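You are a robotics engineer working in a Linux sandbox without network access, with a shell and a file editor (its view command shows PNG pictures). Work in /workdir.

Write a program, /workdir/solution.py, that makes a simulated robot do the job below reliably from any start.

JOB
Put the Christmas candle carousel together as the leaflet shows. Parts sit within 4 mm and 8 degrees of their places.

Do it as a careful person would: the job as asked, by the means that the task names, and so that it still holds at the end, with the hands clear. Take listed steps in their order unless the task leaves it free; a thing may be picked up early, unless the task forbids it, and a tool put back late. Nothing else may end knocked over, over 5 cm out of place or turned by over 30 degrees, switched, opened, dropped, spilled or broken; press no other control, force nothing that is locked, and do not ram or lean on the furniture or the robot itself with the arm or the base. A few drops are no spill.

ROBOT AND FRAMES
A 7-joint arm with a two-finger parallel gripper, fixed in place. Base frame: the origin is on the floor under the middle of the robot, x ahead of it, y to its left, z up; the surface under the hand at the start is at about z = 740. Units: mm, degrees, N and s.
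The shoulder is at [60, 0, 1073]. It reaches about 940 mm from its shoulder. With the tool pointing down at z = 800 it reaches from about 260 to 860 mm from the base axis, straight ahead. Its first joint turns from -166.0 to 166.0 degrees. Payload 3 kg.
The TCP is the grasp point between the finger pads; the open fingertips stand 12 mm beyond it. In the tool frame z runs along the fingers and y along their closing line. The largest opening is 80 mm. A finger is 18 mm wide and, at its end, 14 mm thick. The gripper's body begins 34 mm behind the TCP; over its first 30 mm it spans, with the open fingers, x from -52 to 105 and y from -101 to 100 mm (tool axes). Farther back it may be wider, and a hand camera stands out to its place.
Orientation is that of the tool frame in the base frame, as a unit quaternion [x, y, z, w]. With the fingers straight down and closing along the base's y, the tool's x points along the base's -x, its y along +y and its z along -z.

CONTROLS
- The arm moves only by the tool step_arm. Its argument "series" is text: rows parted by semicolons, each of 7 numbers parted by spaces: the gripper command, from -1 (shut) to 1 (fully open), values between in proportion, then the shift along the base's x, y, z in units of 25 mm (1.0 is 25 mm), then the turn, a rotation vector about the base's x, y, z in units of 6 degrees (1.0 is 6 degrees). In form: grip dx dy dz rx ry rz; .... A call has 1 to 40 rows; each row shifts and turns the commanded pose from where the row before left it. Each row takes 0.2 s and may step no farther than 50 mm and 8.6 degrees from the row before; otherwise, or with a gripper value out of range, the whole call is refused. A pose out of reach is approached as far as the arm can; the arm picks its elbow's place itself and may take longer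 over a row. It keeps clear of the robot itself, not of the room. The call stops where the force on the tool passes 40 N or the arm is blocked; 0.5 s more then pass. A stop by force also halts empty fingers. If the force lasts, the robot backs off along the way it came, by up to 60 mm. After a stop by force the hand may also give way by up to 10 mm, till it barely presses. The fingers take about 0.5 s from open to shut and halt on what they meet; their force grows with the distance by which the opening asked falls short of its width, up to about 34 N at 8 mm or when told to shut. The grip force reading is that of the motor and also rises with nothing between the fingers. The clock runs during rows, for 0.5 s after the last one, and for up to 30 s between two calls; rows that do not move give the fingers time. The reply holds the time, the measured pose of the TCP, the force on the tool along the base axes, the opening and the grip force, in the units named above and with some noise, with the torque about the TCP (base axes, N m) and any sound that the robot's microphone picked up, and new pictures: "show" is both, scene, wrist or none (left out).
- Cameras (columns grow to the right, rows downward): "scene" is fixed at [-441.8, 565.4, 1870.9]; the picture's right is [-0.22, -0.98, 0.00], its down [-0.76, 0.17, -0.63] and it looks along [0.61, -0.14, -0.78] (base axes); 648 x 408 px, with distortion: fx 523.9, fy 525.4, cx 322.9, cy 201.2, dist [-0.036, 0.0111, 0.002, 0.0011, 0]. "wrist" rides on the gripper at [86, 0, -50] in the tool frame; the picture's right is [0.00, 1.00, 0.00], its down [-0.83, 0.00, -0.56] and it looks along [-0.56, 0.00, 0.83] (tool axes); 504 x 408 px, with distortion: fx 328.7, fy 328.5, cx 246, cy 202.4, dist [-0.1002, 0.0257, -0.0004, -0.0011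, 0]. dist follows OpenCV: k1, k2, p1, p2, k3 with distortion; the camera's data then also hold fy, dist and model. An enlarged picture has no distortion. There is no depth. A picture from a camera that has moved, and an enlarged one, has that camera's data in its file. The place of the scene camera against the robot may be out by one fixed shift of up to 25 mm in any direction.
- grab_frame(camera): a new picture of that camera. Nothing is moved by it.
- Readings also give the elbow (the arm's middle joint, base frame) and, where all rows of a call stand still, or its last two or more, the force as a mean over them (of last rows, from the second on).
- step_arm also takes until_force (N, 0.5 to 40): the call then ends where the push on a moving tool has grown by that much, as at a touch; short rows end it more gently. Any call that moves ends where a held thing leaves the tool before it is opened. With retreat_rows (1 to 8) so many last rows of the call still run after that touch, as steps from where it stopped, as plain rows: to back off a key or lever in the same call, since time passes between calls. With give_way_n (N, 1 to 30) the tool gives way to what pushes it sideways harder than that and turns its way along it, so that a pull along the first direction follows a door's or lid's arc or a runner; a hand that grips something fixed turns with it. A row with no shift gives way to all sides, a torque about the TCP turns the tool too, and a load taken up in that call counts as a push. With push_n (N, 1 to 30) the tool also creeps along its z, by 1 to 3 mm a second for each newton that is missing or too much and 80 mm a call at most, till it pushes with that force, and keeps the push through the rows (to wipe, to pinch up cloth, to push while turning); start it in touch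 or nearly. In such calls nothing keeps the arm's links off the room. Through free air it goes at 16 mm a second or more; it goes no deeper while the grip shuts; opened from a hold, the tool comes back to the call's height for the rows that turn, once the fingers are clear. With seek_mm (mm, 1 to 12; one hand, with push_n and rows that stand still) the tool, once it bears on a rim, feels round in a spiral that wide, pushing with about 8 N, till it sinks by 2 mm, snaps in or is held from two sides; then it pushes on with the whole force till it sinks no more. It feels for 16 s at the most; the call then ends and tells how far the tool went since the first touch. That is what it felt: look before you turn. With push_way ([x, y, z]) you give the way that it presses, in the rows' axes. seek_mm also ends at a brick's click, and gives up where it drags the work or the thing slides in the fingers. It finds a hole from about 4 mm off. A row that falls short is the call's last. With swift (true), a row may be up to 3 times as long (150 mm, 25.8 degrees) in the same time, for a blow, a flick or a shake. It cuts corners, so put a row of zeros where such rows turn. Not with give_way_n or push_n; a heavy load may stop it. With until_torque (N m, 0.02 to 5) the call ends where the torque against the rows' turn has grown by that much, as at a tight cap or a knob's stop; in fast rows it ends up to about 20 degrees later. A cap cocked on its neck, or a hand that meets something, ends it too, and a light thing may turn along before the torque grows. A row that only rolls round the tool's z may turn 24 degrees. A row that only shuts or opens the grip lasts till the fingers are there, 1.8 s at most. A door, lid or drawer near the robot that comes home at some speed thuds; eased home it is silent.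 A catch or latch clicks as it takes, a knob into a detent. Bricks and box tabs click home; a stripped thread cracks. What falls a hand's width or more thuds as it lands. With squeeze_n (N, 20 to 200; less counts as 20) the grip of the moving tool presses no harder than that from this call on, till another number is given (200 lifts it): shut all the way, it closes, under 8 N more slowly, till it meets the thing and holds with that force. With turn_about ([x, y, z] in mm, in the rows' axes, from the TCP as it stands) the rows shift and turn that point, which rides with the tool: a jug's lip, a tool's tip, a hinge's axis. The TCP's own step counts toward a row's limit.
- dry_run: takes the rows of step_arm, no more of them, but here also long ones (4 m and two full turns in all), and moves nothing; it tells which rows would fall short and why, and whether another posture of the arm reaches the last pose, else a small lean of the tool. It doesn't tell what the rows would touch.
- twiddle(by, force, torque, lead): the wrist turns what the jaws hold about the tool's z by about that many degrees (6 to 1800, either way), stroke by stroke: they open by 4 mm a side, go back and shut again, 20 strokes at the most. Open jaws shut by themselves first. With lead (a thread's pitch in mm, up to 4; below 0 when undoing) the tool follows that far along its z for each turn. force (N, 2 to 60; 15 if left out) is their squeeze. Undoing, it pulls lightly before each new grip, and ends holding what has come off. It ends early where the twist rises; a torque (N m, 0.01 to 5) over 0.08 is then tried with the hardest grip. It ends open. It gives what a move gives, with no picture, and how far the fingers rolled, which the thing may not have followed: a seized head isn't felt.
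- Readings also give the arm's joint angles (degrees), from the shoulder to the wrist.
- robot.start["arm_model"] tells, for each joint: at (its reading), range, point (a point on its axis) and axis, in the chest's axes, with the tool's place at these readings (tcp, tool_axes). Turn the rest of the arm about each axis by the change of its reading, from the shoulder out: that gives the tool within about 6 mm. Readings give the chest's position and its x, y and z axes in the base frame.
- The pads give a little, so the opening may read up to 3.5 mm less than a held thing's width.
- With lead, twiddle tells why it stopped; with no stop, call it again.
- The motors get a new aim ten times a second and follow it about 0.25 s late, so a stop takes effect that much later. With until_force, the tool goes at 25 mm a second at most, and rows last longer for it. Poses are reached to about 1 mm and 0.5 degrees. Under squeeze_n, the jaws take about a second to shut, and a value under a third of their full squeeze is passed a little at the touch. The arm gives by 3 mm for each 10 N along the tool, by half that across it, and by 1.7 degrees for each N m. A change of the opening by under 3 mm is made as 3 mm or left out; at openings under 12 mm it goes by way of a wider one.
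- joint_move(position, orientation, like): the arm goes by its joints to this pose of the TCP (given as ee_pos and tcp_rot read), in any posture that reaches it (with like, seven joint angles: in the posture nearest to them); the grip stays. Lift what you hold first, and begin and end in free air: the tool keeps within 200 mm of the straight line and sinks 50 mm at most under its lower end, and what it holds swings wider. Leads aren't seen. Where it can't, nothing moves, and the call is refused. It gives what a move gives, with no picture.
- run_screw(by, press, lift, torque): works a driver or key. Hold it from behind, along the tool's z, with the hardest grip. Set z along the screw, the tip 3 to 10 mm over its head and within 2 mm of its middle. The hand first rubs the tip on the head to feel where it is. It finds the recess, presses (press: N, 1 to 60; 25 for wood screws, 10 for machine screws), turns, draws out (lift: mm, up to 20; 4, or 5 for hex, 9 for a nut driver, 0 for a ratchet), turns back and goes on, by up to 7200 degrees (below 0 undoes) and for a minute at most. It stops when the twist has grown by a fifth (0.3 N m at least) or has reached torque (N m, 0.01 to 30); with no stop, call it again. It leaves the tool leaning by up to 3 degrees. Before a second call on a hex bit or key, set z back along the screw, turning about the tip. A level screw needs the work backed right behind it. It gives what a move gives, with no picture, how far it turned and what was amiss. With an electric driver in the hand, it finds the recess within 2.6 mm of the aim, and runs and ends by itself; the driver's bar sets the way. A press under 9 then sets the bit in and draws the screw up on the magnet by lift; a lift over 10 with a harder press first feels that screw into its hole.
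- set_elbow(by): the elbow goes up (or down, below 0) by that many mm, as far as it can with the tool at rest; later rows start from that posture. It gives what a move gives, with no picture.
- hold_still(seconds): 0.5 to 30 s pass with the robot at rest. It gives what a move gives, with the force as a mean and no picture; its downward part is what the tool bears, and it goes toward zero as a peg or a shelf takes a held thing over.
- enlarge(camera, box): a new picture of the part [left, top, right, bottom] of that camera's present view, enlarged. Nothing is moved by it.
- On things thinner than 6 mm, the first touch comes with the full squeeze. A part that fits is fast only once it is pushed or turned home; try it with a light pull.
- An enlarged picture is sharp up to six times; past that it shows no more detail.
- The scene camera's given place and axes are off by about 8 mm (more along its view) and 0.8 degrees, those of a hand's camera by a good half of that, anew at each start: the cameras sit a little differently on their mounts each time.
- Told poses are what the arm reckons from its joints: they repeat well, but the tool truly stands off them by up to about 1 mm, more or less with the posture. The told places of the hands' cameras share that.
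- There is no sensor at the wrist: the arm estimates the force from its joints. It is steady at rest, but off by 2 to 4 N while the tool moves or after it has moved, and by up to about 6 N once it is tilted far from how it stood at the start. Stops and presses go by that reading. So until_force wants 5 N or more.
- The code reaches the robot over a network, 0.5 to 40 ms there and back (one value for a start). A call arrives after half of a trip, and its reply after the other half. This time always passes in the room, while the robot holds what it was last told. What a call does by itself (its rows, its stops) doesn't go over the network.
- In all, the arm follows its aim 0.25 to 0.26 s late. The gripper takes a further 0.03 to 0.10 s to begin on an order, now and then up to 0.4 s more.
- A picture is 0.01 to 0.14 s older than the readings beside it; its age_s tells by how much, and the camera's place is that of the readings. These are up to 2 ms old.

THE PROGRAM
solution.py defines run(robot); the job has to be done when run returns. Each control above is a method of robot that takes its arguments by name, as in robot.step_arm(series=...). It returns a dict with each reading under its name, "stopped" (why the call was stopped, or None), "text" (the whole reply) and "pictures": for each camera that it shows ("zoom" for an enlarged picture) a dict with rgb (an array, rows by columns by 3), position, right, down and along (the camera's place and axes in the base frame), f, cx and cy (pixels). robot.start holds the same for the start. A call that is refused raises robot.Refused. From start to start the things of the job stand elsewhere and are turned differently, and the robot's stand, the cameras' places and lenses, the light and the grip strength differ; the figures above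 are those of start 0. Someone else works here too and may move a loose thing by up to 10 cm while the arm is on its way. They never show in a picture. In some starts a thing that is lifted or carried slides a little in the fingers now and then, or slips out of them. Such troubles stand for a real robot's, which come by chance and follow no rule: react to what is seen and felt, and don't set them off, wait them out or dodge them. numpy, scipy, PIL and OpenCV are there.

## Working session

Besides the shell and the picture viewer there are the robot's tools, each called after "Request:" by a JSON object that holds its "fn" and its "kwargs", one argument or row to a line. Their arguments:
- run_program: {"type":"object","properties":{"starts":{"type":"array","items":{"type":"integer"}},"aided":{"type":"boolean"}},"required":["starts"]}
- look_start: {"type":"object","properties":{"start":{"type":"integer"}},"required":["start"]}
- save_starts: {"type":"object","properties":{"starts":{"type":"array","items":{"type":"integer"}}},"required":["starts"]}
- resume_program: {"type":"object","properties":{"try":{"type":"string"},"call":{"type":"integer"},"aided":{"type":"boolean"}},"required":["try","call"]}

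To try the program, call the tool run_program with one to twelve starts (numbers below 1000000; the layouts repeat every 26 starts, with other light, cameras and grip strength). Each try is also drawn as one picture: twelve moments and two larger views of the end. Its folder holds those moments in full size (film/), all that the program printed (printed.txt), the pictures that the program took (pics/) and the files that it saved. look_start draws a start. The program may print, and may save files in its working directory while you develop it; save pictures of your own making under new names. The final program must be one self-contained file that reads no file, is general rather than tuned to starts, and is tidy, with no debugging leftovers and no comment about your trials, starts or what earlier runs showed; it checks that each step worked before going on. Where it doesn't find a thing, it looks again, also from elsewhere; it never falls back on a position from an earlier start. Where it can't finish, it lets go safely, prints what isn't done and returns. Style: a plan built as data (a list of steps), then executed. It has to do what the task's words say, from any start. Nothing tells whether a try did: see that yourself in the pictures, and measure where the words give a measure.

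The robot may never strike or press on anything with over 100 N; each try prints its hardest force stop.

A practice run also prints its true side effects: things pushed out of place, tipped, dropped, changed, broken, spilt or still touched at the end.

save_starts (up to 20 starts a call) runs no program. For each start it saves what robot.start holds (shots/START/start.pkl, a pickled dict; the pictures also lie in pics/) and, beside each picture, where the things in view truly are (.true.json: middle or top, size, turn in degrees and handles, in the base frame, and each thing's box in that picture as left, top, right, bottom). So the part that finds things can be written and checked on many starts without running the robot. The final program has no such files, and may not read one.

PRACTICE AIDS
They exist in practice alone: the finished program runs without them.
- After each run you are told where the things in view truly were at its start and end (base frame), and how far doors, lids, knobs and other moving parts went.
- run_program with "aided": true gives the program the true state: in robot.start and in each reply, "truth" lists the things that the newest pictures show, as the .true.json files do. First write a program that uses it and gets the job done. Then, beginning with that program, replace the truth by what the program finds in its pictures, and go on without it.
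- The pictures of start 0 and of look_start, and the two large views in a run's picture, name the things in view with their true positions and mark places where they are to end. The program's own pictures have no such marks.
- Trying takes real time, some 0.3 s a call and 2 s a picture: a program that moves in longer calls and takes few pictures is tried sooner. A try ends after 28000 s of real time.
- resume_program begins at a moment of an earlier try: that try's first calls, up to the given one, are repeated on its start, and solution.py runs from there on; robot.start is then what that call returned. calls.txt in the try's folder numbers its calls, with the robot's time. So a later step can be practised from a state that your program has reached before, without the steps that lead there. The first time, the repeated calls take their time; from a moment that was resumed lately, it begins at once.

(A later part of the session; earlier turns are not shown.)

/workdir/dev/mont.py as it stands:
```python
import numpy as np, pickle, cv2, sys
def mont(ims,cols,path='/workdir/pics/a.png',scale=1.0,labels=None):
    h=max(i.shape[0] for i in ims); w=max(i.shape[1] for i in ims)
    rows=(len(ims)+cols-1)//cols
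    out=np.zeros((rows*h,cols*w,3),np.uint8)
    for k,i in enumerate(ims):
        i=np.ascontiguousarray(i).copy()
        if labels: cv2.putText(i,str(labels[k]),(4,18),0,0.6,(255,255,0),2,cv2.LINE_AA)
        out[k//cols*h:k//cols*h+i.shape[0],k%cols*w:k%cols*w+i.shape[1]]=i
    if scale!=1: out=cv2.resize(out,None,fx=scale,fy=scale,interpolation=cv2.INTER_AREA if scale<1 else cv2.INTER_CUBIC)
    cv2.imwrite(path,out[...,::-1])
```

Request:
{"fn": "run_program", "kwargs": {
  "starts": [169,170,171,172,173,174,175,176,177,178,179,180]
}}

```text
start 169: the program ran to its end; ended at 974 s after 680 calls; force stops 0; side effects: none; picture: runs/035_start169/film.png
truly, at the start (base frame, mm): carousel base middle [430.0, 386.0, 768.0], turned -46.0 degrees; carousel turntable middle [337.0, 581.0, 813.0], turned -73.0 degrees; wooden tree middle [230.0, 681.0, 769.0], turned 68.0 degrees; wooden tree middle [311.0, 753.0, 769.0], turned -123.0 degrees; wooden snowman middle [474.0, 1.0, 764.0], turned -129.0 degrees; carousel post middle [130.0, 562.0, 811.0], turned -47.0 degrees; carousel candle middle [205.0, 481.0, 781.0], turned -47.0 degrees; carousel post middle [167.0, 522.0, 811.0], turned -47.0 degrees; carousel candle middle [243.0, 440.0, 781.0], turned -47.0 degrees; carousel bridge middle [139.0, 405.0, 746.0], turned 113.0 degrees; fan hub middle [526.0, 56.0, 762.0], turned -180.0 degrees; fan vane middle [264.0, 276.0, 751.0], turned -20.0 degrees; fan vane middle [585.0, 233.0, 764.0], turned 45.0 degrees; fan vane middle [472.0, 137.0, 752.0], turned 57.0 degrees; fan vane middle [835.0, 27.0, 752.0], turned 2.0 degrees; fan vane middle [824.0, 164.0, 751.0], turned 56.0 degrees
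truly, at the end (base frame, mm): carousel base middle [430.0, 386.0, 768.0], turned -46.0 degrees; carousel turntable middle [430.0, 386.0, 837.0], turned -105.0 degrees; wooden tree middle [439.0, 419.0, 801.0], turned 38.0 degrees; wooden tree middle [398.0, 378.0, 801.0], turned -138.0 degrees; wooden snowman middle [454.0, 362.0, 796.0], turned 156.0 degrees; carousel post middle [378.0, 439.0, 813.0], turned -46.0 degrees; carousel candle middle [485.0, 440.0, 799.0], turned 47.0 degrees; carousel post middle [482.0, 333.0, 813.0], turned -121.0 degrees; carousel candle middle [374.0, 331.0, 799.0], turned -75.0 degrees; carousel bridge middle [430.0, 386.0, 857.0], turned -46.0 degrees; fan hub middle [430.0, 386.0, 907.0], turned -164.0 degrees; fan vane middle [415.0, 329.0, 904.0], turned -104.0 degrees; fan vane middle [444.0, 443.0, 904.0], turned 76.0 degrees; fan vane middle [486.0, 402.0, 904.0], turned 16.0 degrees; fan vane middle [472.0, 345.0, 904.0], turned -44.0 degrees; fan vane middle [387.0, 427.0, 904.0], turned 136.0 degrees
Fitted: turntable
Fitted: snowman
Fitted: tree
Fitted: tree
Fitted: candle
Fitted: candle
Fitted: post
Fitted: post
Looking again: the bridge is not where it was
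Fitted: bridge
Fitted: hub
Fitted: vane
Looking again: something has been moved
Fitted: vane
Fitted: vane
Fitted: vane
Fitted: vane
Fitted: vane
The carousel is put together.

start 170: the program ran to its end; ended at 1037 s after 696 calls; force stops 0; side effects: none; picture: runs/035_start170/film.png
truly, at the start (base frame, mm): carousel base middle [413.0, 469.0, 768.0], turned -128.0 degrees; carousel turntable middle [360.0, 698.0, 813.0], turned 29.0 degrees; wooden tree middle [54.0, 571.0, 769.0], turned -47.0 degrees; wooden tree middle [253.0, 736.0, 769.0], turned -44.0 degrees; wooden snowman middle [508.0, 242.0, 764.0], turned -141.0 degrees; carousel post middle [80.0, 689.0, 811.0], turned -46.0 degrees; carousel candle middle [157.0, 610.0, 781.0], turned -46.0 degrees; carousel post middle [118.0, 650.0, 811.0], turned -46.0 degrees; carousel candle middle [196.0, 570.0, 781.0], turned -46.0 degrees; carousel bridge middle [183.0, 460.0, 746.0], turned 148.0 degrees; fan hub middle [439.0, 147.0, 762.0], turned 67.0 degrees; fan vane middle [693.0, 408.0, 752.0], turned -141.0 degrees; fan vane middle [793.0, 90.0, 752.0], turned -53.0 degrees; fan vane middle [505.0, 614.0, 752.0], turned 120.0 degrees; fan vane middle [645.0, 479.0, 751.0], turned -37.0 degrees; fan vane middle [755.0, 344.0, 752.0], turned -98.0 degrees
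truly, at the end (base frame, mm): carousel base middle [413.0, 469.0, 768.0], turned -128.0 degrees; carousel turntable middle [413.0, 469.0, 837.0], turned 53.0 degrees; wooden tree middle [400.0, 500.0, 801.0], turned -40.0 degrees; wooden tree middle [393.0, 442.0, 801.0], turned 128.0 degrees; wooden snowman middle [447.0, 465.0, 796.0], turned -149.0 degrees; carousel post middle [367.0, 410.0, 813.0], turned -83.0 degrees; carousel candle middle [474.0, 421.0, 799.0], turned -22.0 degrees; carousel post middle [458.0, 527.0, 813.0], turned -53.0 degrees; carousel candle middle [351.0, 517.0, 799.0], turned -22.0 degrees; carousel bridge middle [412.0, 469.0, 857.0], turned 52.0 degrees; fan hub middle [413.0, 469.0, 907.0], turned 112.0 degrees; fan vane middle [354.0, 477.0, 904.0], turned 173.0 degrees; fan vane middle [471.0, 462.0, 904.0], turned -7.0 degrees; fan vane middle [390.0, 524.0, 904.0], turned 112.0 degrees; fan vane middle [377.0, 423.0, 904.0], turned -128.0 degrees; fan vane middle [436.0, 415.0, 904.0], turned -68.0 degrees
Fitted: turntable
Fitted: snowman
Fitted: tree
Fitted: tree
Fitted: candle
Fitted: candle
Fitted: post
Fitted: post
Fitted: bridge
Fitted: hub
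Fitted: vane
Fitted: vane
Fitted: vane
Fitted: vane
Fitted: vane
Fitted: vane
The carousel is put together.

start 171: the program ran to its end; ended at 1122 s after 748 calls; force stops 0; side effects: none; picture: runs/035_start171/film.png
truly, at the start (base frame, mm): carousel base middle [430.0, 396.0, 768.0], turned -45.0 degrees; carousel turntable middle [352.0, 614.0, 813.0], turned 88.0 degrees; wooden tree middle [219.0, 803.0, 769.0], turned -26.0 degrees; wooden tree middle [234.0, 694.0, 769.0], turned 31.0 degrees; wooden snowman middle [467.0, 223.0, 764.0], turned 154.0 degrees; carousel post middle [144.0, 636.0, 811.0], turned -48.0 degrees; carousel candle middle [218.0, 553.0, 781.0], turned -48.0 degrees; carousel post middle [181.0, 595.0, 811.0], turned -48.0 degrees; carousel candle middle [255.0, 512.0, 781.0], turned -48.0 degrees; carousel bridge middle [96.0, 485.0, 746.0], turned -34.0 degrees; fan hub middle [573.0, 10.0, 762.0], turned -135.0 degrees; fan vane middle [665.0, 306.0, 751.0], turned 37.0 degrees; fan vane middle [848.0, 301.0, 752.0], turned -48.0 degrees; fan vane middle [540.0, 517.0, 752.0], turned 129.0 degrees; fan vane middle [519.0, 118.0, 752.0], turned -57.0 degrees; fan vane middle [833.0, 124.0, 752.0], turned 90.0 degrees
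truly, at the end (base frame, mm): carousel base middle [430.0, 396.0, 768.0], turned -45.0 degrees; carousel turntable middle [430.0, 396.0, 837.0], turned 14.0 degrees; wooden tree middle [453.0, 372.0, 801.0], turned 122.0 degrees; wooden tree middle [439.0, 428.0, 801.0], turned -16.0 degrees; wooden snowman middle [397.0, 388.0, 796.0], turned -72.0 degrees; carousel post middle [377.0, 448.0, 813.0], turned -45.0 degrees; carousel candle middle [485.0, 451.0, 799.0], turned 48.0 degrees; carousel post middle [482.0, 344.0, 813.0], turned -120.0 degrees; carousel candle middle [375.0, 341.0, 799.0], turned -74.0 degrees; carousel bridge middle [429.0, 396.0, 857.0], turned 135.0 degrees; fan hub middle [430.0, 396.0, 907.0], turned -106.0 degrees; fan vane middle [414.0, 340.0, 904.0], turned -106.0 degrees; fan vane middle [487.0, 411.0, 904.0], turned 14.0 degrees; fan vane middle [373.0, 382.0, 904.0], turned -166.0 degrees; fan vane middle [471.0, 354.0, 904.0], turned -46.0 degrees; fan vane middle [389.0, 438.0, 904.0], turned 134.0 degrees
Fitted: turntable
Fitted: snowman
Fitted: tree
Fitted: tree
Fitted: candle
Fitted: candle
Fitted: post
Fitted: post
Fitted: bridge
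Fitted: hub
Looking again: something has been moved
Fitted: vane
Fitted: vane
Fitted: vane
Fitted: vane
Fitted: vane
Fitted: vane
The carousel is put together.

start 172: the program ran to its end; ended at 1236 s after 818 calls; force stops 0; side effects: none; picture: runs/035_start172/film.png
truly, at the start (base frame, mm): carousel base middle [476.0, 396.0, 768.0], turned -46.0 degrees; carousel turntable middle [386.0, 688.0, 813.0], turned -133.0 degrees; wooden tree middle [504.0, 567.0, 769.0], turned 164.0 degrees; wooden tree middle [249.0, 767.0, 769.0], turned 129.0 degrees; wooden snowman middle [671.0, 415.0, 764.0], turned 22.0 degrees; carousel post middle [192.0, 655.0, 811.0], turned -28.0 degrees; carousel candle middle [290.0, 602.0, 781.0], turned -28.0 degrees; carousel post middle [240.0, 629.0, 811.0], turned -28.0 degrees; carousel candle middle [338.0, 576.0, 781.0], turned -28.0 degrees; carousel bridge middle [294.0, 358.0, 746.0], turned 131.0 degrees; fan hub middle [515.0, 188.0, 762.0], turned -148.0 degrees; fan vane middle [767.0, 354.0, 751.0], turned -158.0 degrees; fan vane middle [775.0, 33.0, 751.0], turned 131.0 degrees; fan vane middle [589.0, 28.0, 752.0], turned -55.0 degrees; fan vane middle [837.0, 219.0, 751.0], turned -84.0 degrees; fan vane middle [655.0, 125.0, 752.0], turned -19.0 degrees
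truly, at the end (base frame, mm): carousel base middle [476.0, 396.0, 768.0], turned -46.0 degrees; carousel turntable middle [476.0, 395.0, 837.0], turned -104.0 degrees; wooden tree middle [484.0, 428.0, 801.0], turned 164.0 degrees; wooden tree middle [444.0, 386.0, 801.0], turned -50.0 degrees; wooden snowman middle [501.0, 371.0, 796.0], turned -21.0 degrees; carousel post middle [424.0, 449.0, 813.0], turned -13.0 degrees; carousel candle middle [532.0, 450.0, 799.0], turned 44.0 degrees; carousel post middle [528.0, 343.0, 813.0], turned -90.0 degrees; carousel candle middle [421.0, 341.0, 799.0], turned -75.0 degrees; carousel bridge middle [476.0, 396.0, 857.0], turned -46.0 degrees; fan hub middle [476.0, 396.0, 907.0], turned -107.0 degrees; fan vane middle [516.0, 352.0, 904.0], turned -47.0 degrees; fan vane middle [534.0, 409.0, 904.0], turned 13.0 degrees; fan vane middle [436.0, 439.0, 904.0], turned 133.0 degrees; fan vane middle [493.0, 452.0, 904.0], turned 73.0 degrees; fan vane middle [419.0, 382.0, 904.0], turned -167.0 degrees
Fitted: turntable
Fitted: snowman
Fitted: tree
Fitted: tree
Fitted: candle
Looking again: the candle slipped out of the fingers
Fitted: candle
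Fitted: post
Fitted: post
Fitted: bridge
Fitted: hub
Looking again: the vane slipped out of the fingers
Fitted: vane
Looking again: something has been moved
Fitted: vane
Fitted: vane
Fitted: vane
Fitted: vane
Fitted: vane
The carousel is put together.

start 173: the program ran to its end; ended at 1227 s after 792 calls; force stops 0; side effects: none; picture: runs/035_start173/film.png
truly, at the start (base frame, mm): carousel base middle [405.0, 275.0, 768.0], turned -142.0 degrees; carousel turntable middle [239.0, 750.0, 813.0], turned 162.0 degrees; wooden tree middle [324.0, 625.0, 769.0], turned -145.0 degrees; wooden tree middle [167.0, 628.0, 769.0], turned -173.0 degrees; wooden snowman middle [780.0, 167.0, 764.0], turned -124.0 degrees; carousel post middle [207.0, 548.0, 811.0], turned -50.0 degrees; carousel candle middle [279.0, 463.0, 781.0], turned -50.0 degrees; carousel post middle [243.0, 506.0, 811.0], turned -50.0 degrees; carousel candle middle [314.0, 421.0, 781.0], turned -50.0 degrees; carousel bridge middle [195.0, 391.0, 746.0], turned -34.0 degrees; fan hub middle [692.0, -25.0, 762.0], turned 84.0 degrees; fan vane middle [762.0, 276.0, 752.0], turned 58.0 degrees; fan vane middle [628.0, 386.0, 751.0], turned 72.0 degrees; fan vane middle [650.0, 258.0, 751.0], turned -61.0 degrees; fan vane middle [587.0, 77.0, 752.0], turned 95.0 degrees; fan vane middle [471.0, 125.0, 752.0], turned -142.0 degrees
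truly, at the end (base frame, mm): carousel base middle [404.0, 275.0, 768.0], turned -141.0 degrees; carousel turntable middle [405.0, 275.0, 837.0], turned 159.0 degrees; wooden tree middle [378.0, 254.0, 801.0], turned 59.0 degrees; wooden tree middle [399.0, 309.0, 801.0], turned 158.0 degrees; wooden snowman middle [437.0, 263.0, 796.0], turned -130.0 degrees; carousel post middle [347.0, 229.0, 813.0], turned -82.0 degrees; carousel candle middle [453.0, 214.0, 799.0], turned -35.0 degrees; carousel post middle [462.0, 322.0, 813.0], turned -112.0 degrees; carousel candle middle [356.0, 336.0, 799.0], turned -36.0 degrees; carousel bridge middle [404.0, 276.0, 857.0], turned -141.0 degrees; fan hub middle [405.0, 276.0, 907.0], turned 99.0 degrees; fan vane middle [396.0, 334.0, 904.0], turned 99.0 degrees; fan vane middle [460.0, 254.0, 904.0], turned -21.0 degrees; fan vane middle [350.0, 296.0, 904.0], turned 159.0 degrees; fan vane middle [414.0, 217.0, 904.0], turned -81.0 degrees; fan vane middle [359.0, 239.0, 904.0], turned -141.0 degrees
Fitted: turntable
Fitted: snowman
Fitted: tree
Fitted: tree
Fitted: candle
Fitted: candle
Fitted: post
Fitted: post
Fitted: bridge
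Fitted: hub
Fitted: vane
Fitted: vane
Fitted: vane
Looking again: something has been moved
Fitted: vane
Looking again: the vane slipped out of the fingers
Fitted: vane
Fitted: vane
The carousel is put together.

start 174: the program ran to its end; ended at 990 s after 685 calls; force stops 0; side effects: none; picture: runs/035_start174/film.png
truly, at the start (base frame, mm): carousel base middle [486.0, 328.0, 768.0], turned -40.0 degrees; carousel turntable middle [369.0, 596.0, 813.0], turned 146.0 degrees; wooden tree middle [265.0, 623.0, 769.0], turned -154.0 degrees; wooden tree middle [327.0, 714.0, 769.0], turned 16.0 degrees; wooden snowman middle [697.0, 322.0, 764.0], turned 116.0 degrees; carousel post middle [198.0, 533.0, 811.0], turned -36.0 degrees; carousel candle middle [288.0, 468.0, 781.0], turned -36.0 degrees; carousel post middle [242.0, 501.0, 811.0], turned -36.0 degrees; carousel candle middle [332.0, 435.0, 781.0], turned -36.0 degrees; carousel bridge middle [181.0, 443.0, 746.0], turned -52.0 degrees; fan hub middle [322.0, 266.0, 762.0], turned -131.0 degrees; fan vane middle [533.0, 46.0, 752.0], turned 96.0 degrees; fan vane middle [690.0, 41.0, 752.0], turned 133.0 degrees; fan vane middle [429.0, 147.0, 752.0], turned 157.0 degrees; fan vane middle [651.0, -73.0, 751.0], turned -65.0 degrees; fan vane middle [852.0, 6.0, 752.0], turned 58.0 degrees
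truly, at the end (base frame, mm): carousel base middle [486.0, 328.0, 768.0], turned -40.0 degrees; carousel turntable middle [486.0, 328.0, 837.0], turned 140.0 degrees; wooden tree middle [492.0, 362.0, 801.0], turned 166.0 degrees; wooden tree middle [454.0, 316.0, 801.0], turned 66.0 degrees; wooden snowman middle [513.0, 306.0, 796.0], turned 76.0 degrees; carousel post middle [542.0, 281.0, 813.0], turned -115.0 degrees; carousel candle middle [536.0, 388.0, 799.0], turned -8.0 degrees; carousel post middle [429.0, 377.0, 813.0], turned -100.0 degrees; carousel candle middle [435.0, 269.0, 799.0], turned -84.0 degrees; carousel bridge middle [486.0, 328.0, 857.0], turned -40.0 degrees; fan hub middle [486.0, 328.0, 907.0], turned -162.0 degrees; fan vane middle [498.0, 386.0, 904.0], turned 78.0 degrees; fan vane middle [430.0, 310.0, 904.0], turned -162.0 degrees; fan vane middle [542.0, 347.0, 904.0], turned 18.0 degrees; fan vane middle [442.0, 368.0, 904.0], turned 138.0 degrees; fan vane middle [530.0, 289.0, 904.0], turned -42.0 degrees
Fitted: turntable
Fitted: snowman
Fitted: tree
Fitted: tree
Fitted: candle
Fitted: candle
Fitted: post
Fitted: post
Fitted: bridge
Fitted: hub
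Fitted: vane
Fitted: vane
Fitted: vane
Fitted: vane
Fitted: vane
Fitted: vane
The carousel is put together.

start 175: the program ran to its end; ended at 1046 s after 718 calls; force stops 0; side effects: none; picture: runs/035_start175/film.png
truly, at the start (base frame, mm): carousel base middle [419.0, 483.0, 768.0], turned -42.0 degrees; carousel turntable middle [190.0, 813.0, 813.0], turned -131.0 degrees; wooden tree middle [293.0, 653.0, 769.0], turned -109.0 degrees; wooden tree middle [342.0, 716.0, 769.0], turned -8.0 degrees; wooden snowman middle [456.0, 188.0, 764.0], turned 159.0 degrees; carousel post middle [114.0, 665.0, 811.0], turned -43.0 degrees; carousel candle middle [195.0, 590.0, 781.0], turned -43.0 degrees; carousel post middle [154.0, 628.0, 811.0], turned -43.0 degrees; carousel candle middle [236.0, 553.0, 781.0], turned -43.0 degrees; carousel bridge middle [99.0, 559.0, 746.0], turned 134.0 degrees; fan hub middle [240.0, 415.0, 762.0], turned 179.0 degrees; fan vane middle [554.0, 384.0, 764.0], turned 45.0 degrees; fan vane middle [731.0, 274.0, 751.0], turned 130.0 degrees; fan vane middle [736.0, 432.0, 751.0], turned -56.0 degrees; fan vane middle [571.0, 162.0, 751.0], turned -22.0 degrees; fan vane middle [390.0, 261.0, 751.0], turned 157.0 degrees
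truly, at the end (base frame, mm): carousel base middle [419.0, 483.0, 768.0], turned -42.0 degrees; carousel turntable middle [419.0, 483.0, 837.0], turned -103.0 degrees; wooden tree middle [426.0, 516.0, 801.0], turned -137.0 degrees; wooden tree middle [386.0, 473.0, 801.0], turned 25.0 degrees; wooden snowman middle [445.0, 460.0, 796.0], turned 116.0 degrees; carousel post middle [474.0, 433.0, 813.0], turned -118.0 degrees; carousel candle middle [471.0, 540.0, 799.0], turned 49.0 degrees; carousel post middle [364.0, 532.0, 813.0], turned -28.0 degrees; carousel candle middle [366.0, 425.0, 799.0], turned -71.0 degrees; carousel bridge middle [419.0, 482.0, 857.0], turned 138.0 degrees; fan hub middle [419.0, 483.0, 907.0], turned 137.0 degrees; fan vane middle [406.0, 426.0, 904.0], turned -103.0 degrees; fan vane middle [376.0, 523.0, 904.0], turned 137.0 degrees; fan vane middle [363.0, 465.0, 904.0], turned -163.0 degrees; fan vane middle [462.0, 443.0, 904.0], turned -43.0 degrees; fan vane middle [432.0, 541.0, 904.0], turned 77.0 degrees
Fitted: turntable
Fitted: snowman
Fitted: tree
Fitted: tree
Fitted: candle
Fitted: candle
Fitted: post
Fitted: post
Fitted: bridge
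Fitted: hub
Fitted: vane
Fitted: vane
Fitted: vane
Fitted: vane
Fitted: vane
Fitted: vane
The carousel is put together.

start 176: the program ran to its end; ended at 932 s after 653 calls; force stops 0; side effects: none; picture: runs/035_start176/film.png
truly, at the start (base frame, mm): carousel base middle [420.0, 430.0, 768.0], turned -62.0 degrees; carousel turntable middle [380.0, 690.0, 813.0], turned 150.0 degrees; wooden tree middle [284.0, 731.0, 769.0], turned -163.0 degrees; wooden tree middle [119.0, 739.0, 769.0], turned 17.0 degrees; wooden snowman middle [655.0, 381.0, 764.0], turned -9.0 degrees; carousel post middle [161.0, 668.0, 811.0], turned -27.0 degrees; carousel candle middle [260.0, 618.0, 781.0], turned -27.0 degrees; carousel post middle [210.0, 643.0, 811.0], turned -27.0 degrees; carousel candle middle [309.0, 592.0, 781.0], turned -27.0 degrees; carousel bridge middle [242.0, 367.0, 746.0], turned 134.0 degrees; fan hub middle [501.0, 200.0, 762.0], turned -146.0 degrees; fan vane middle [560.0, 319.0, 764.0], turned 43.0 degrees; fan vane middle [547.0, 79.0, 752.0], turned -76.0 degrees; fan vane middle [631.0, 243.0, 764.0], turned 43.0 degrees; fan vane middle [738.0, 213.0, 752.0], turned 28.0 degrees; fan vane middle [726.0, 8.0, 752.0], turned -60.0 degrees
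truly, at the end (base frame, mm): carousel base middle [420.0, 430.0, 768.0], turned -62.0 degrees; carousel turntable middle [420.0, 429.0, 837.0], turned 119.0 degrees; wooden tree middle [386.0, 429.0, 801.0], turned -29.0 degrees; wooden snowman middle [437.0, 399.0, 796.0], turned -71.0 degrees; carousel post middle [385.0, 495.0, 813.0], turned -47.0 degrees; carousel candle middle [489.0, 465.0, 799.0], turned 31.0 degrees; carousel post middle [454.0, 364.0, 813.0], turned -32.0 degrees; carousel candle middle [351.0, 394.0, 799.0], turned -61.0 degrees; carousel bridge middle [420.0, 429.0, 857.0], turned 118.0 degrees; fan hub middle [420.0, 430.0, 907.0], turned -121.0 degrees; fan vane middle [390.0, 379.0, 904.0], turned -121.0 degrees; fan vane middle [448.0, 378.0, 904.0], turned -61.0 degrees; fan vane middle [450.0, 480.0, 904.0], turned 59.0 degrees; fan vane middle [391.0, 481.0, 904.0], turned 119.0 degrees; fan vane middle [479.0, 429.0, 904.0], turned -1.0 degrees; fan vane middle [361.0, 430.0, 904.0], turned 179.0 degrees
Fitted: turntable
Fitted: snowman
Fitted: tree
Fitted: tree
Fitted: candle
Fitted: candle
Fitted: post
Fitted: post
Fitted: bridge
Fitted: hub
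Fitted: vane
Fitted: vane
Fitted: vane
Fitted: vane
Fitted: vane
Fitted: vane
The carousel is put together.

start 177: the program ran to its end; ended at 1059 s after 714 calls; force stops 0; side effects: none; picture: runs/035_start177/film.png
truly, at the start (base frame, mm): carousel base middle [417.0, 417.0, 768.0], turned -45.0 degrees; carousel turntable middle [374.0, 645.0, 813.0], turned -50.0 degrees; wooden tree middle [272.0, 719.0, 769.0], turned 157.0 degrees; wooden tree middle [-2.0, 670.0, 769.0], turned 102.0 degrees; wooden snowman middle [500.0, 82.0, 764.0], turned 81.0 degrees; carousel post middle [110.0, 668.0, 811.0], turned -40.0 degrees; carousel candle middle [194.0, 596.0, 781.0], turned -40.0 degrees; carousel post middle [152.0, 632.0, 811.0], turned -40.0 degrees; carousel candle middle [236.0, 560.0, 781.0], turned -40.0 degrees; carousel bridge middle [118.0, 505.0, 746.0], turned -69.0 degrees; fan hub middle [369.0, 238.0, 762.0], turned 111.0 degrees; fan vane middle [608.0, 310.0, 752.0], turned 35.0 degrees; fan vane middle [823.0, 113.0, 751.0], turned -68.0 degrees; fan vane middle [777.0, 296.0, 752.0], turned -26.0 degrees; fan vane middle [645.0, 425.0, 752.0], turned 93.0 degrees; fan vane middle [533.0, 194.0, 752.0], turned 114.0 degrees
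truly, at the end (base frame, mm): carousel base middle [417.0, 417.0, 768.0], turned -45.0 degrees; carousel turntable middle [417.0, 417.0, 837.0], turned -106.0 degrees; wooden tree middle [427.0, 449.0, 801.0], turned 125.0 degrees; wooden tree middle [385.0, 408.0, 801.0], turned 146.0 degrees; wooden snowman middle [441.0, 392.0, 796.0], turned 50.0 degrees; carousel post middle [469.0, 364.0, 813.0], turned -121.0 degrees; carousel candle middle [472.0, 472.0, 799.0], turned 46.0 degrees; carousel post middle [364.0, 469.0, 813.0], turned -30.0 degrees; carousel candle middle [362.0, 362.0, 799.0], turned -74.0 degrees; carousel bridge middle [417.0, 417.0, 857.0], turned -45.0 degrees; fan hub middle [417.0, 417.0, 907.0], turned 137.0 degrees; fan vane middle [374.0, 457.0, 904.0], turned 137.0 degrees; fan vane middle [361.0, 399.0, 904.0], turned -163.0 degrees; fan vane middle [461.0, 377.0, 904.0], turned -43.0 degrees; fan vane middle [474.0, 435.0, 904.0], turned 17.0 degrees; fan vane middle [430.0, 474.0, 904.0], turned 77.0 degrees
Fitted: turntable
Fitted: snowman
Fitted: tree
Fitted: tree
Fitted: candle
Fitted: candle
Fitted: post
Fitted: post
Fitted: bridge
Fitted: hub
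Fitted: vane
Looking again: something has been moved
Fitted: vane
Fitted: vane
Fitted: vane
Fitted: vane
Fitted: vane
The carousel is put together.

start 178: the program ran to its end; ended at 1208 s after 794 calls; force stops 0; side effects: none; picture: runs/035_start178/film.png
truly, at the start (base frame, mm): carousel base middle [413.0, 504.0, 768.0], turned -40.0 degrees; carousel turntable middle [267.0, 811.0, 813.0], turned 14.0 degrees; wooden tree middle [196.0, 519.0, 769.0], turned 168.0 degrees; wooden tree middle [14.0, 735.0, 769.0], turned 69.0 degrees; wooden snowman middle [502.0, 224.0, 764.0], turned -4.0 degrees; carousel post middle [110.0, 745.0, 811.0], turned -38.0 degrees; carousel candle middle [198.0, 677.0, 781.0], turned -38.0 degrees; carousel post middle [154.0, 711.0, 811.0], turned -38.0 degrees; carousel candle middle [242.0, 644.0, 781.0], turned -38.0 degrees; carousel bridge middle [259.0, 402.0, 746.0], turned -34.0 degrees; fan hub middle [388.0, 289.0, 762.0], turned -6.0 degrees; fan vane middle [636.0, 513.0, 751.0], turned 141.0 degrees; fan vane middle [641.0, 92.0, 752.0], turned 34.0 degrees; fan vane middle [879.0, 295.0, 752.0], turned -19.0 degrees; fan vane middle [686.0, 368.0, 751.0], turned -74.0 degrees; fan vane middle [798.0, 350.0, 752.0], turned -139.0 degrees
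truly, at the end (base frame, mm): carousel base middle [413.0, 504.0, 768.0], turned -40.0 degrees; carousel turntable middle [413.0, 504.0, 837.0], turned 22.0 degrees; wooden tree middle [417.0, 537.0, 801.0], turned 145.0 degrees; wooden tree middle [382.0, 491.0, 801.0], turned 121.0 degrees; wooden snowman middle [440.0, 483.0, 796.0], turned -43.0 degrees; carousel post middle [469.0, 457.0, 813.0], turned -115.0 degrees; carousel candle middle [462.0, 564.0, 799.0], turned 52.0 degrees; carousel post middle [356.0, 552.0, 813.0], turned -25.0 degrees; carousel candle middle [363.0, 444.0, 799.0], turned -69.0 degrees; carousel bridge middle [413.0, 504.0, 857.0], turned -40.0 degrees; fan hub middle [413.0, 504.0, 907.0], turned 21.0 degrees; fan vane middle [358.0, 483.0, 904.0], turned -159.0 degrees; fan vane middle [468.0, 525.0, 904.0], turned 21.0 degrees; fan vane middle [422.0, 562.0, 904.0], turned 81.0 degrees; fan vane middle [367.0, 541.0, 904.0], turned 141.0 degrees; fan vane middle [459.0, 467.0, 904.0], turned -39.0 degrees
Fitted: turntable
Fitted: snowman
Fitted: tree
Fitted: tree
Fitted: candle
Fitted: candle
Fitted: post
Fitted: post
Fitted: bridge
Fitted: hub
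Looking again: something has been moved
Fitted: vane
Looking again: something has been moved
Fitted: vane
Fitted: vane
Looking again: something has been moved
Fitted: vane
Looking again: the vane slipped out of the fingers
Fitted: vane
Fitted: vane
The carousel is put together.

start 179: the program ran to its end; ended at 1033 s after 710 calls; force stops 0; side effects: none; picture: runs/035_start179/film.png
truly, at the start (base frame, mm): carousel base middle [488.0, 346.0, 768.0], turned -45.0 degrees; carousel turntable middle [389.0, 536.0, 813.0], turned 131.0 degrees; wooden tree middle [183.0, 721.0, 769.0], turned 20.0 degrees; wooden tree middle [277.0, 758.0, 769.0], turned -48.0 degrees; wooden snowman middle [272.0, 319.0, 764.0], turned 47.0 degrees; carousel post middle [179.0, 550.0, 811.0], turned -36.0 degrees; carousel candle middle [269.0, 484.0, 781.0], turned -36.0 degrees; carousel post middle [224.0, 517.0, 811.0], turned -36.0 degrees; carousel candle middle [313.0, 451.0, 781.0], turned -36.0 degrees; carousel bridge middle [139.0, 440.0, 746.0], turned 158.0 degrees; fan hub middle [712.0, 368.0, 762.0], turned 87.0 degrees; fan vane middle [591.0, 487.0, 752.0], turned 82.0 degrees; fan vane middle [768.0, -61.0, 752.0], turned -47.0 degrees; fan vane middle [454.0, 161.0, 752.0], turned -27.0 degrees; fan vane middle [742.0, 259.0, 751.0], turned -163.0 degrees; fan vane middle [836.0, 131.0, 752.0], turned 152.0 degrees
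truly, at the end (base frame, mm): carousel base middle [488.0, 346.0, 768.0], turned -45.0 degrees; carousel turntable middle [488.0, 346.0, 837.0], turned 135.0 degrees; wooden tree middle [497.0, 379.0, 801.0], turned -10.0 degrees; wooden tree middle [455.0, 338.0, 801.0], turned -48.0 degrees; wooden snowman middle [512.0, 322.0, 796.0], turned -28.0 degrees; carousel post middle [540.0, 294.0, 813.0], turned -120.0 degrees; carousel candle middle [543.0, 402.0, 799.0], turned -14.0 degrees; carousel post middle [436.0, 399.0, 813.0], turned -15.0 degrees; carousel candle middle [432.0, 291.0, 799.0], turned -89.0 degrees; carousel bridge middle [489.0, 347.0, 857.0], turned 135.0 degrees; fan hub middle [488.0, 346.0, 907.0], turned 76.0 degrees; fan vane middle [502.0, 404.0, 904.0], turned 76.0 degrees; fan vane middle [530.0, 306.0, 904.0], turned -44.0 degrees; fan vane middle [544.0, 363.0, 904.0], turned 16.0 degrees; fan vane middle [431.0, 330.0, 904.0], turned -164.0 degrees; fan vane middle [445.0, 387.0, 904.0], turned 136.0 degrees
Fitted: turntable
Fitted: snowman
Fitted: tree
Fitted: tree
Fitted: candle
Fitted: candle
Fitted: post
Fitted: post
Fitted: bridge
Fitted: hub
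Fitted: vane
Fitted: vane
Fitted: vane
Fitted: vane
Fitted: vane
Fitted: vane
The carousel is put together.

start 180: the program ran to its end; ended at 1126 s after 751 calls; force stops 0; side effects: none; picture: runs/035_start180/film.png
truly, at the start (base frame, mm): carousel base middle [684.0, 113.0, 768.0], turned -84.0 degrees; carousel turntable middle [726.0, 343.0, 813.0], turned 162.0 degrees; wooden tree middle [537.0, 211.0, 769.0], turned -97.0 degrees; wooden tree middle [635.0, 464.0, 769.0], turned -111.0 degrees; wooden snowman middle [447.0, -328.0, 764.0], turned 29.0 degrees; carousel post middle [540.0, 463.0, 811.0], turned -90.0 degrees; carousel candle middle [540.0, 352.0, 781.0], turned -90.0 degrees; carousel post middle [540.0, 408.0, 811.0], turned -90.0 degrees; carousel candle middle [540.0, 297.0, 781.0], turned -90.0 degrees; carousel bridge middle [440.0, 417.0, 746.0], turned -99.0 degrees; fan hub middle [467.0, -78.0, 762.0], turned -30.0 degrees; fan vane middle [504.0, 42.0, 752.0], turned -179.0 degrees; fan vane middle [638.0, -108.0, 752.0], turned -101.0 degrees; fan vane middle [459.0, -178.0, 751.0], turned -36.0 degrees; fan vane middle [779.0, -194.0, 752.0], turned -28.0 degrees; fan vane middle [694.0, -316.0, 752.0], turned -177.0 degrees
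truly, at the end (base frame, mm): carousel base middle [684.0, 113.0, 768.0], turned -84.0 degrees; carousel turntable middle [684.0, 113.0, 837.0], turned 99.0 degrees; wooden tree middle [652.0, 125.0, 801.0], turned -13.0 degrees; wooden tree middle [710.0, 134.0, 801.0], turned -163.0 degrees; wooden snowman middle [689.0, 79.0, 796.0], turned 22.0 degrees; carousel post middle [676.0, 187.0, 813.0], turned -84.0 degrees; carousel candle middle [761.0, 122.0, 799.0], turned 9.0 degrees; carousel post middle [691.0, 40.0, 813.0], turned -174.0 degrees; carousel candle middle [606.0, 105.0, 799.0], turned -113.0 degrees; carousel bridge middle [684.0, 113.0, 857.0], turned -84.0 degrees; fan hub middle [684.0, 113.0, 907.0], turned -24.0 degrees; fan vane middle [690.0, 55.0, 904.0], turned -84.0 degrees; fan vane middle [630.0, 137.0, 904.0], turned 156.0 degrees; fan vane middle [732.0, 148.0, 904.0], turned 36.0 degrees; fan vane middle [738.0, 89.0, 904.0], turned -24.0 degrees; fan vane middle [636.0, 78.0, 904.0], turned -144.0 degrees
Fitted: turntable
Fitted: snowman
Fitted: tree
Fitted: tree
Fitted: candle
Fitted: candle
Fitted: post
Fitted: post
Fitted: bridge
Fitted: hub
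Fitted: vane
Looking again: something has been moved
Fitted: vane
Fitted: vane
Fitted: vane
Fitted: vane
Fitted: vane
The carousel is put together.
```

```bash
cd /workdir && cmp solution.py dev/sol_035.py && echo same; ls runs/035_start169 runs/035_start169/film; python3 -c "
from PIL import Image
print(Image.open('runs/035_start169/film.png').size)
import glob
for f in sorted(glob.glob('runs/035_start169/film/*.png')): print(f, Image.open(f).size)
"; cat dev/pm.py
```

```text
same
runs/035_start169:
calls.txt
film
film.png
pics
printed.txt
solution.py

runs/035_start169/film:
00_0s.png
01_24s.png
02_97s.png
03_122s.png
04_175s.png
05_229s.png
06_319s.png
07_401s.png
08_558s.png
09_689s.png
10_898s.png
11_974s.png
(1280, 1000)
runs/035_start169/film/00_0s.png (640, 400)
runs/035_start169/film/01_24s.png (640, 400)
runs/035_start169/film/02_97s.png (640, 400)
runs/035_start169/film/03_122s.png (640, 400)
runs/035_start169/film/04_175s.png (640, 400)
runs/035_start169/film/05_229s.png (640, 400)
runs/035_start169/film/06_319s.png (640, 400)
runs/035_start169/film/07_401s.png (640, 400)
runs/035_start169/film/08_558s.png (640, 400)
runs/035_start169/film/09_689s.png (640, 400)
runs/035_start169/film/10_898s.png (640, 400)
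runs/035_start169/film/11_974s.png (640, 400)
import sys,cv2
from mont import mont
run=sys.argv[1]; cols=int(sys.argv[2]); k=float(sys.argv[3]); ids=[int(a) for a in sys.argv[4:]]
mont([cv2.resize(cv2.imread(f'/workdir/runs/{run}/pics/{i:03d}_wrist.png')[::-1,::-1,::-1].copy(),None,fx=k,fy=k,interpolation=cv2.INTER_CUBIC) for i in ids],cols,labels=ids)
```

View /workdir/runs/035_start178/film.png

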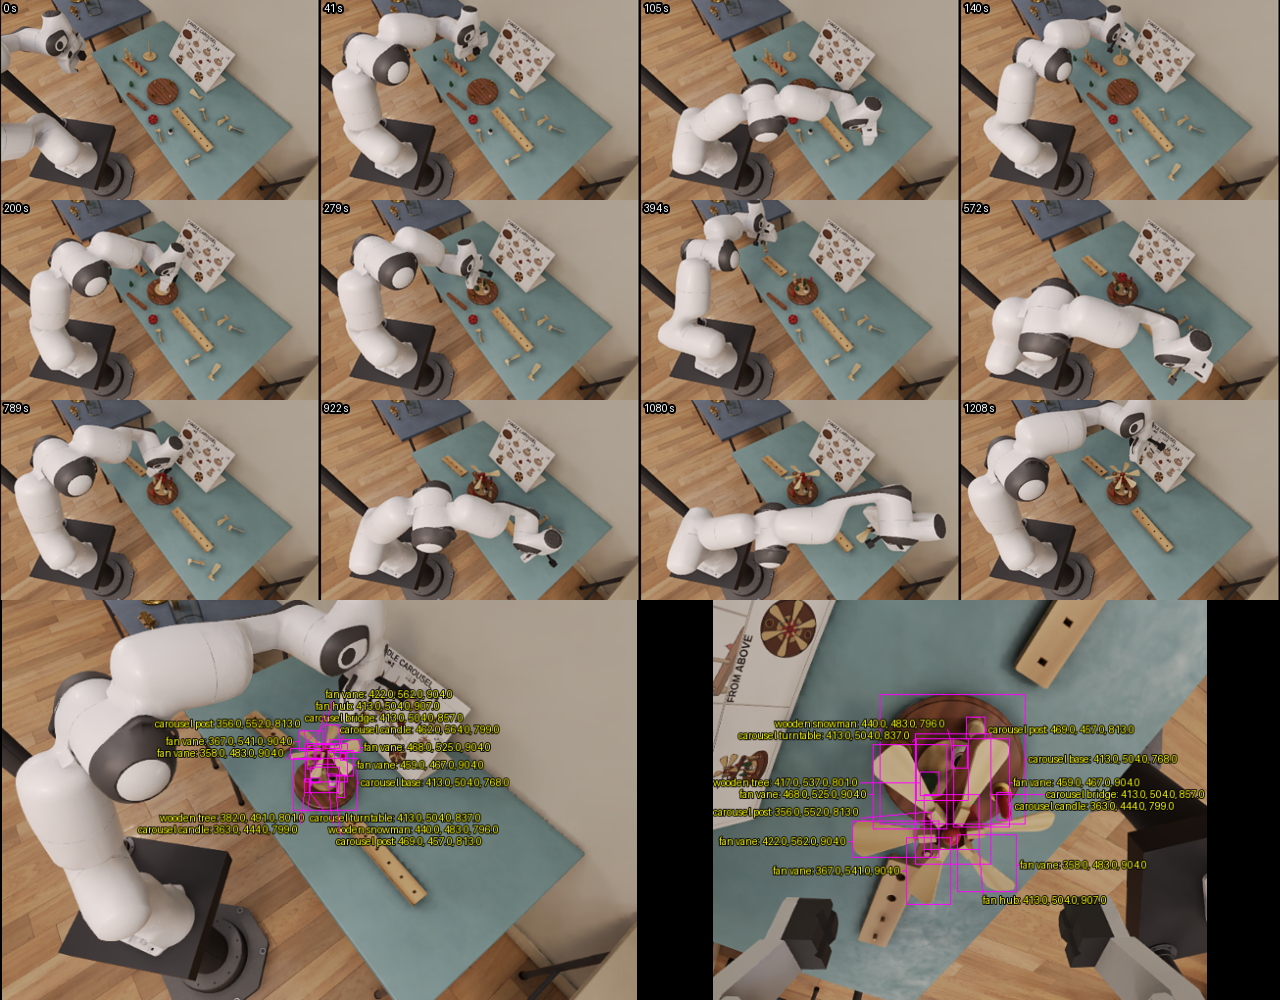

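```bash
cd /workdir/dev && python3 - <<'E'
import glob,cv2,json,numpy as np
from mont import mont
ims=[];lab=[]
for s in range(169,181):
    fs=sorted(glob.glob(f'/workdir/runs/035_start{s}/pics/*_wrist.png'))
    im=cv2.imread(fs[-1])[:,:,::-1]
    ims.append(cv2.resize(im[40:340,90:410].copy(),None,fx=1.2,fy=1.2,interpolation=cv2.INTER_CUBIC)); lab.append(s)
    print(s,len(fs))
mont(ims,4,labels=lab)
E
grep -n "def inspect\|def verify\|def check\|def finish\|def run\|def review" ../solution.py
```

```text
169 124
170 123
171 132
172 144
173 139
174 122
175 125
176 116
177 128
178 140
179 124
180 134
1438:    def check_load(self):
1559:    def check_room(self, view):
1838:    def inspect(self):
1879:def run(robot):
```

View /workdir/pics/a.png

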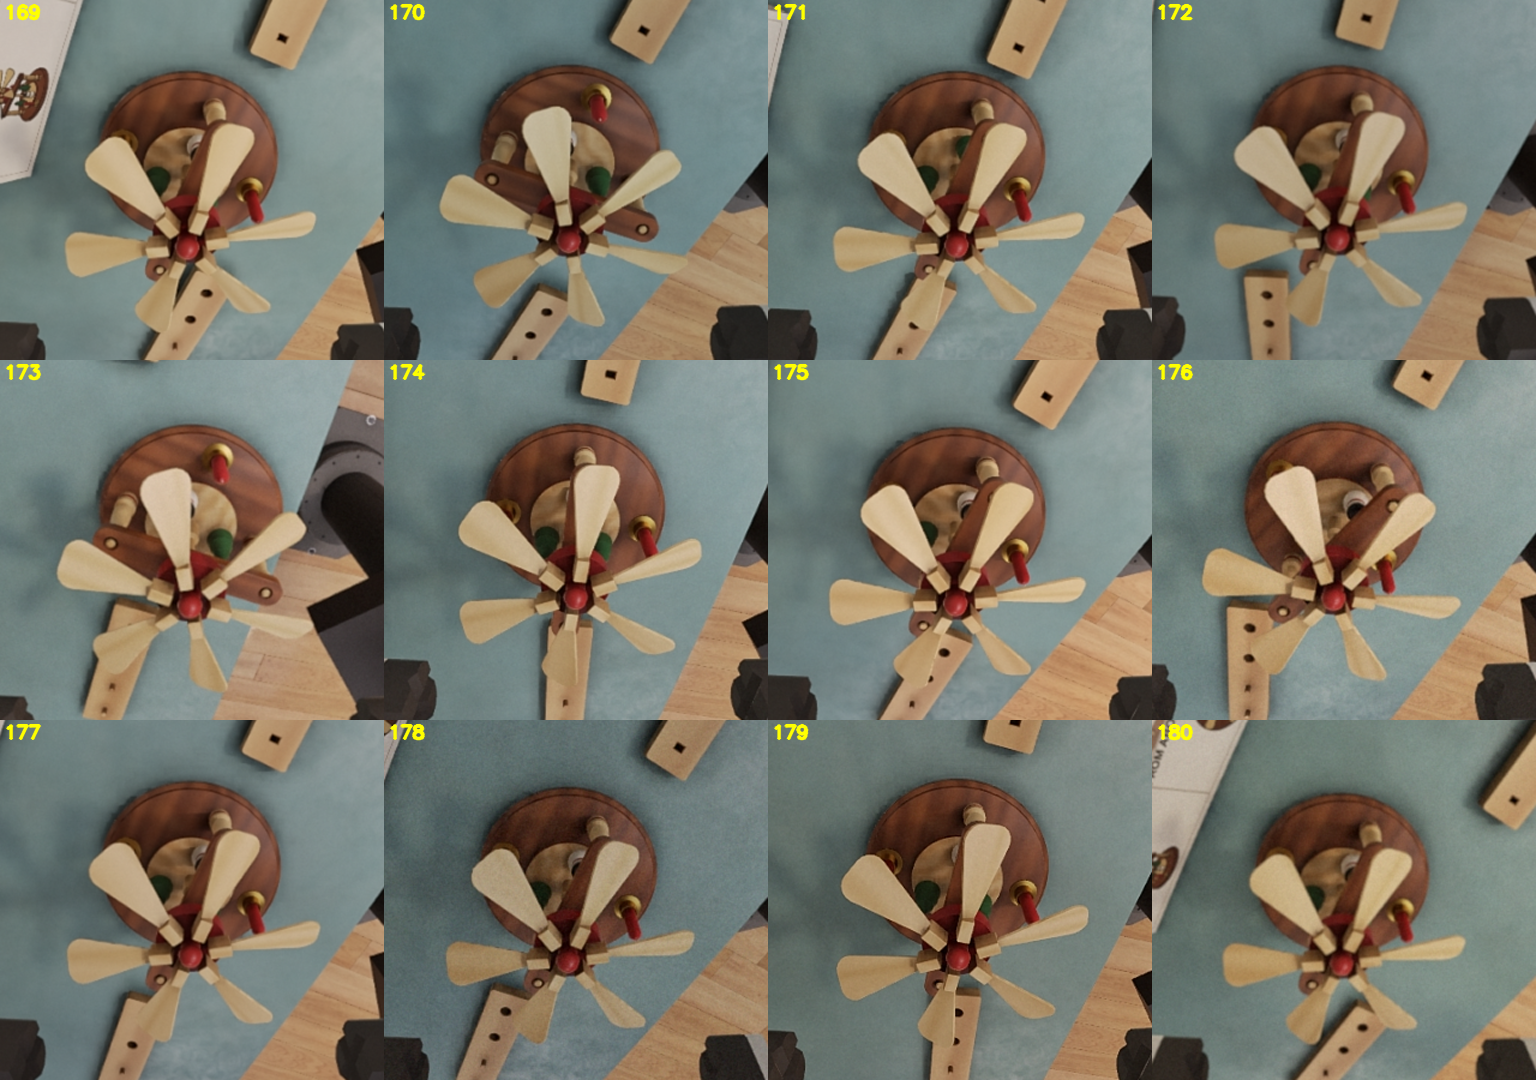

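```bash
cd /workdir && sed -n 1740,1891p solution.py
```

```text
    def seat_of(self, thing, step):
        """The empty seat in which a loose part rests, or None; a vane has yet to be pressed home."""
        slack = 3 if thing.shape is VANE else 1
        for seat in self.world.seats(step):
            if distance(seat, thing.pose) < 4 * slack and lean(inverse(seat) @ thing.pose) < 8 * slack:
                return seat
        return None

    def press(self, vane, seat):
        """Pushes a vane home with the shut fingers, since the weight of its blade can wedge it in the slot."""
        arm, (hub,) = self.arm, self.world.all('hub')
        tools = [seat @ downward(4, 0, 29.5, yaw, 0) for yaw in (0, 180)]
        costs = self.planner.room(*self.world.family(hub), vane).costs(tools, 0)
        tool = tools[np.argmin(costs + [angle_between(tool, arm.aim) / 60 for tool in tools])]
        arm.grip(0, squeeze_n=20)
        self.travel(above(tool, 40))
        self.line(above(tool, 16))
        self.line(tool, 15, until_force=10)
        short = arm.pose[2, 3] - tool[2, 3]
        self.line(above(tool, HOVER), 60)
        if short > 4:
            raise self.lost(vane, 'does not go home')

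    def fix(self, thing, step, seat):
        """Makes a part that rests in a seat a part of its holder."""
        if thing.shape is VANE and not self.load:
            self.press(thing, seat)
        yaw = bearing((inverse(seat) @ thing.pose)[:3, 0])
        thing.pose = seat @ (DROOP if thing.shape is VANE else turn(Z, yaw))
        thing.attach(self.world.all(step.holder)[0])
        print(f'Fitted: {step.part}')

    def unload(self):
        """Puts the part in the hand down, if possible where it is easy to take again."""
        planner, thing = self.planner, self.load
        goal = self.choose(planner.free_spots(thing))
        if not goal and thing.shape is VANE:
            goal = self.choose(planner.ledges(thing, [], EYE))
        goal = goal or self.choose(planner.any_spots(thing))
        if not goal:
            raise Trouble(f'there is no place for the {thing.kind.name}')
        self.set_down(goal)

    def carry_out(self, move, step=None):
        """Takes a part and brings it to the best of the move's goals."""
        tool = move.thing.pose @ move.spin @ move.grip.pose
        if self.take(move):
            if not self.choose(move.goals):
                self.planner.failed.append(tool)
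            self.deliver(move.goals, step)

    def next_move(self, step):
        """The planner's move; where it has none, the parts may have been misjudged and are looked for anew."""
        move, loose = self.planner.next_move(step), self.world.loose(step.part)
        if move:
            return move
        for thing in loose:
            self.world.forget(thing)
        raise DeadEnd(f'no {step.part} can be taken', loose[0].middle[:2] if loose else None)

    def deliver(self, goals, step):
        goal = self.choose(goals)
        if not goal:
            self.unload()
        elif goal.holder:
            self.insert(step, goal)
        else:
            self.set_down(goal)

    # ---- steps; each of these makes one move and tells whether its aim has been reached

    def clear(self):
        """Puts aside the parts that the carousel would box in."""
        if self.load:
            self.unload()
            return False
        for thing in self.planner.boxed_in():
            for move in self.planner.moves_aside(thing):
                self.carry_out(move)
                return False
        return True

    def advance(self, step):
        """Fills the seats of one step of the leaflet; a part that keeps giving trouble is put down and taken anew."""
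        for thing in self.world.loose(step.part):
            seat = self.seat_of(thing, step)
            if seat is not None:
                self.fix(thing, step, seat)
        if self.load:
            hopeful = self.load.kind.name == step.part and self.setbacks < 4
            self.deliver(self.planner.seats(step) if hopeful else [], step)
        elif self.world.seats(step):
            self.carry_out(self.next_move(step), step)
        else:
            return True
        return False

    def inspect(self):
        """Looks at the carousel from all round; forgets parts that are not seen, and frees vanes that stand high."""
        world, (base,) = self.world, self.world.all('base')
        views = self.look_round(base.middle + 70 * Z, ROUND_POINT)
        world.follow(views)
        for thing in world.family(base)[1:]:
            fit = refine(thing.shape, thing.pose, views, [2, 2, 3, 4, 4, 4], world.cover(thing), thing.pose)
            if fit.count > 60 and fit.support < .3 and world.family(thing) == [thing]:
                world.things.remove(thing)
            elif thing.shape is VANE and fit.support > GOOD and fit.pose[2, 3] > thing.pose[2, 3] + 2.5:
                thing.attach(None)
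        return True

    def persist(self, tries, action, *arguments):
        """Repeats an action until it reaches its aim, looking round after each trouble; tells whether it did."""
        place = None
        while tries > 0:
            tries -= 1
            try:
                if place is not None and self.world.all('base'):
                    self.search(place)
                place = None
                if action(*arguments):
                    return True
            except Trouble as trouble:
                print(f'Looking again: {trouble}')
                self.setbacks += 1
                tries -= 4 * isinstance(trouble, DeadEnd)
                place = next(spot for spot in (trouble.place, place, self.arm.aim[:2, 3]) if spot is not None)
        return False

    def withdraw(self):
        """Puts down what the hand holds and lifts the hand clear."""
        if self.load:
            self.unload()
            return False
        if self.arm.aim[2, 3] < TABLE + 300:
            self.travel(on_table(*self.arm.shoulder[:2], self.heading) @ downward(450, 0, 350, 0, 0))
        return True


def run(robot):
    """Surveys the table, works through the plan, and goes through it once more if the inspection finds a fault."""
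    job = Job(robot)
    if job.persist(3, job.survey):
        job.persist(14, job.clear)
        for _ in range(2):
            if not all(job.persist(14 + 8 * len(step.seats), job.advance, step) for step in PLAN):
                break
            if job.persist(2, job.inspect) and not any(job.world.seats(step) for step in PLAN):
                break
    job.persist(5, job.withdraw)
    left = [step.part for step in PLAN if job.world.seats(step) or not job.world.all(step.holder)]
    print(f'Not done: {", ".join(left)}' if left else 'The carousel is put together.')
```

```bash
cd /workdir/dev && python3 - <<'E'
import glob,cv2,json,numpy as np
from mont import mont
fs=sorted(glob.glob('/workdir/runs/035_start176/pics/*_wrist.png'))[-6:]
mont([cv2.imread(f)[::-1,::-1,::-1].copy() for f in fs],3,labels=[f[-13:-10] for f in fs])
E
cat fin.py | head -40; cat ../runs/035_start176/pics/115_wrist.json | head -c 900
```

```text
from lib import *
import glob
for name in sorted(glob.glob('/workdir/runs/'+sys.argv[1])):
    r=Run(name.split('/')[-1]); n=len(r.shots); W=r.world(n-1); views=[r.view(i) for i in range(n-3,n)]
    W.follow(views); hub,=W.all('hub'); base,=W.all('base')
    f=refine(HUB,hub.pose,views,[2,2,2,3,3,3],W.cover(hub)); out=[]
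    for v in [t for t in W.things if t.holder is hub]:
        g=refine(VANE,v.pose,views,[2,2,3,4,4,4],W.cover(v),frame(v.pose[:3,3]),reaches=(6,4,3,2,2))
        out.append(f'{apply(g.pose,(37.5,0,2.5))[2]:.1f}/{np.degrees(np.arcsin(g.pose[2,0])):+.0f}/{g.pose[2,3]-902.6:+.1f}')
    print(name[-3:],f'hub z{f.pose[2,3]:.1f} l{lean(f.pose):.1f}',' '.join(out))cat: ../runs/035_start176/pics/115_wrist.json: No such file or directory
```

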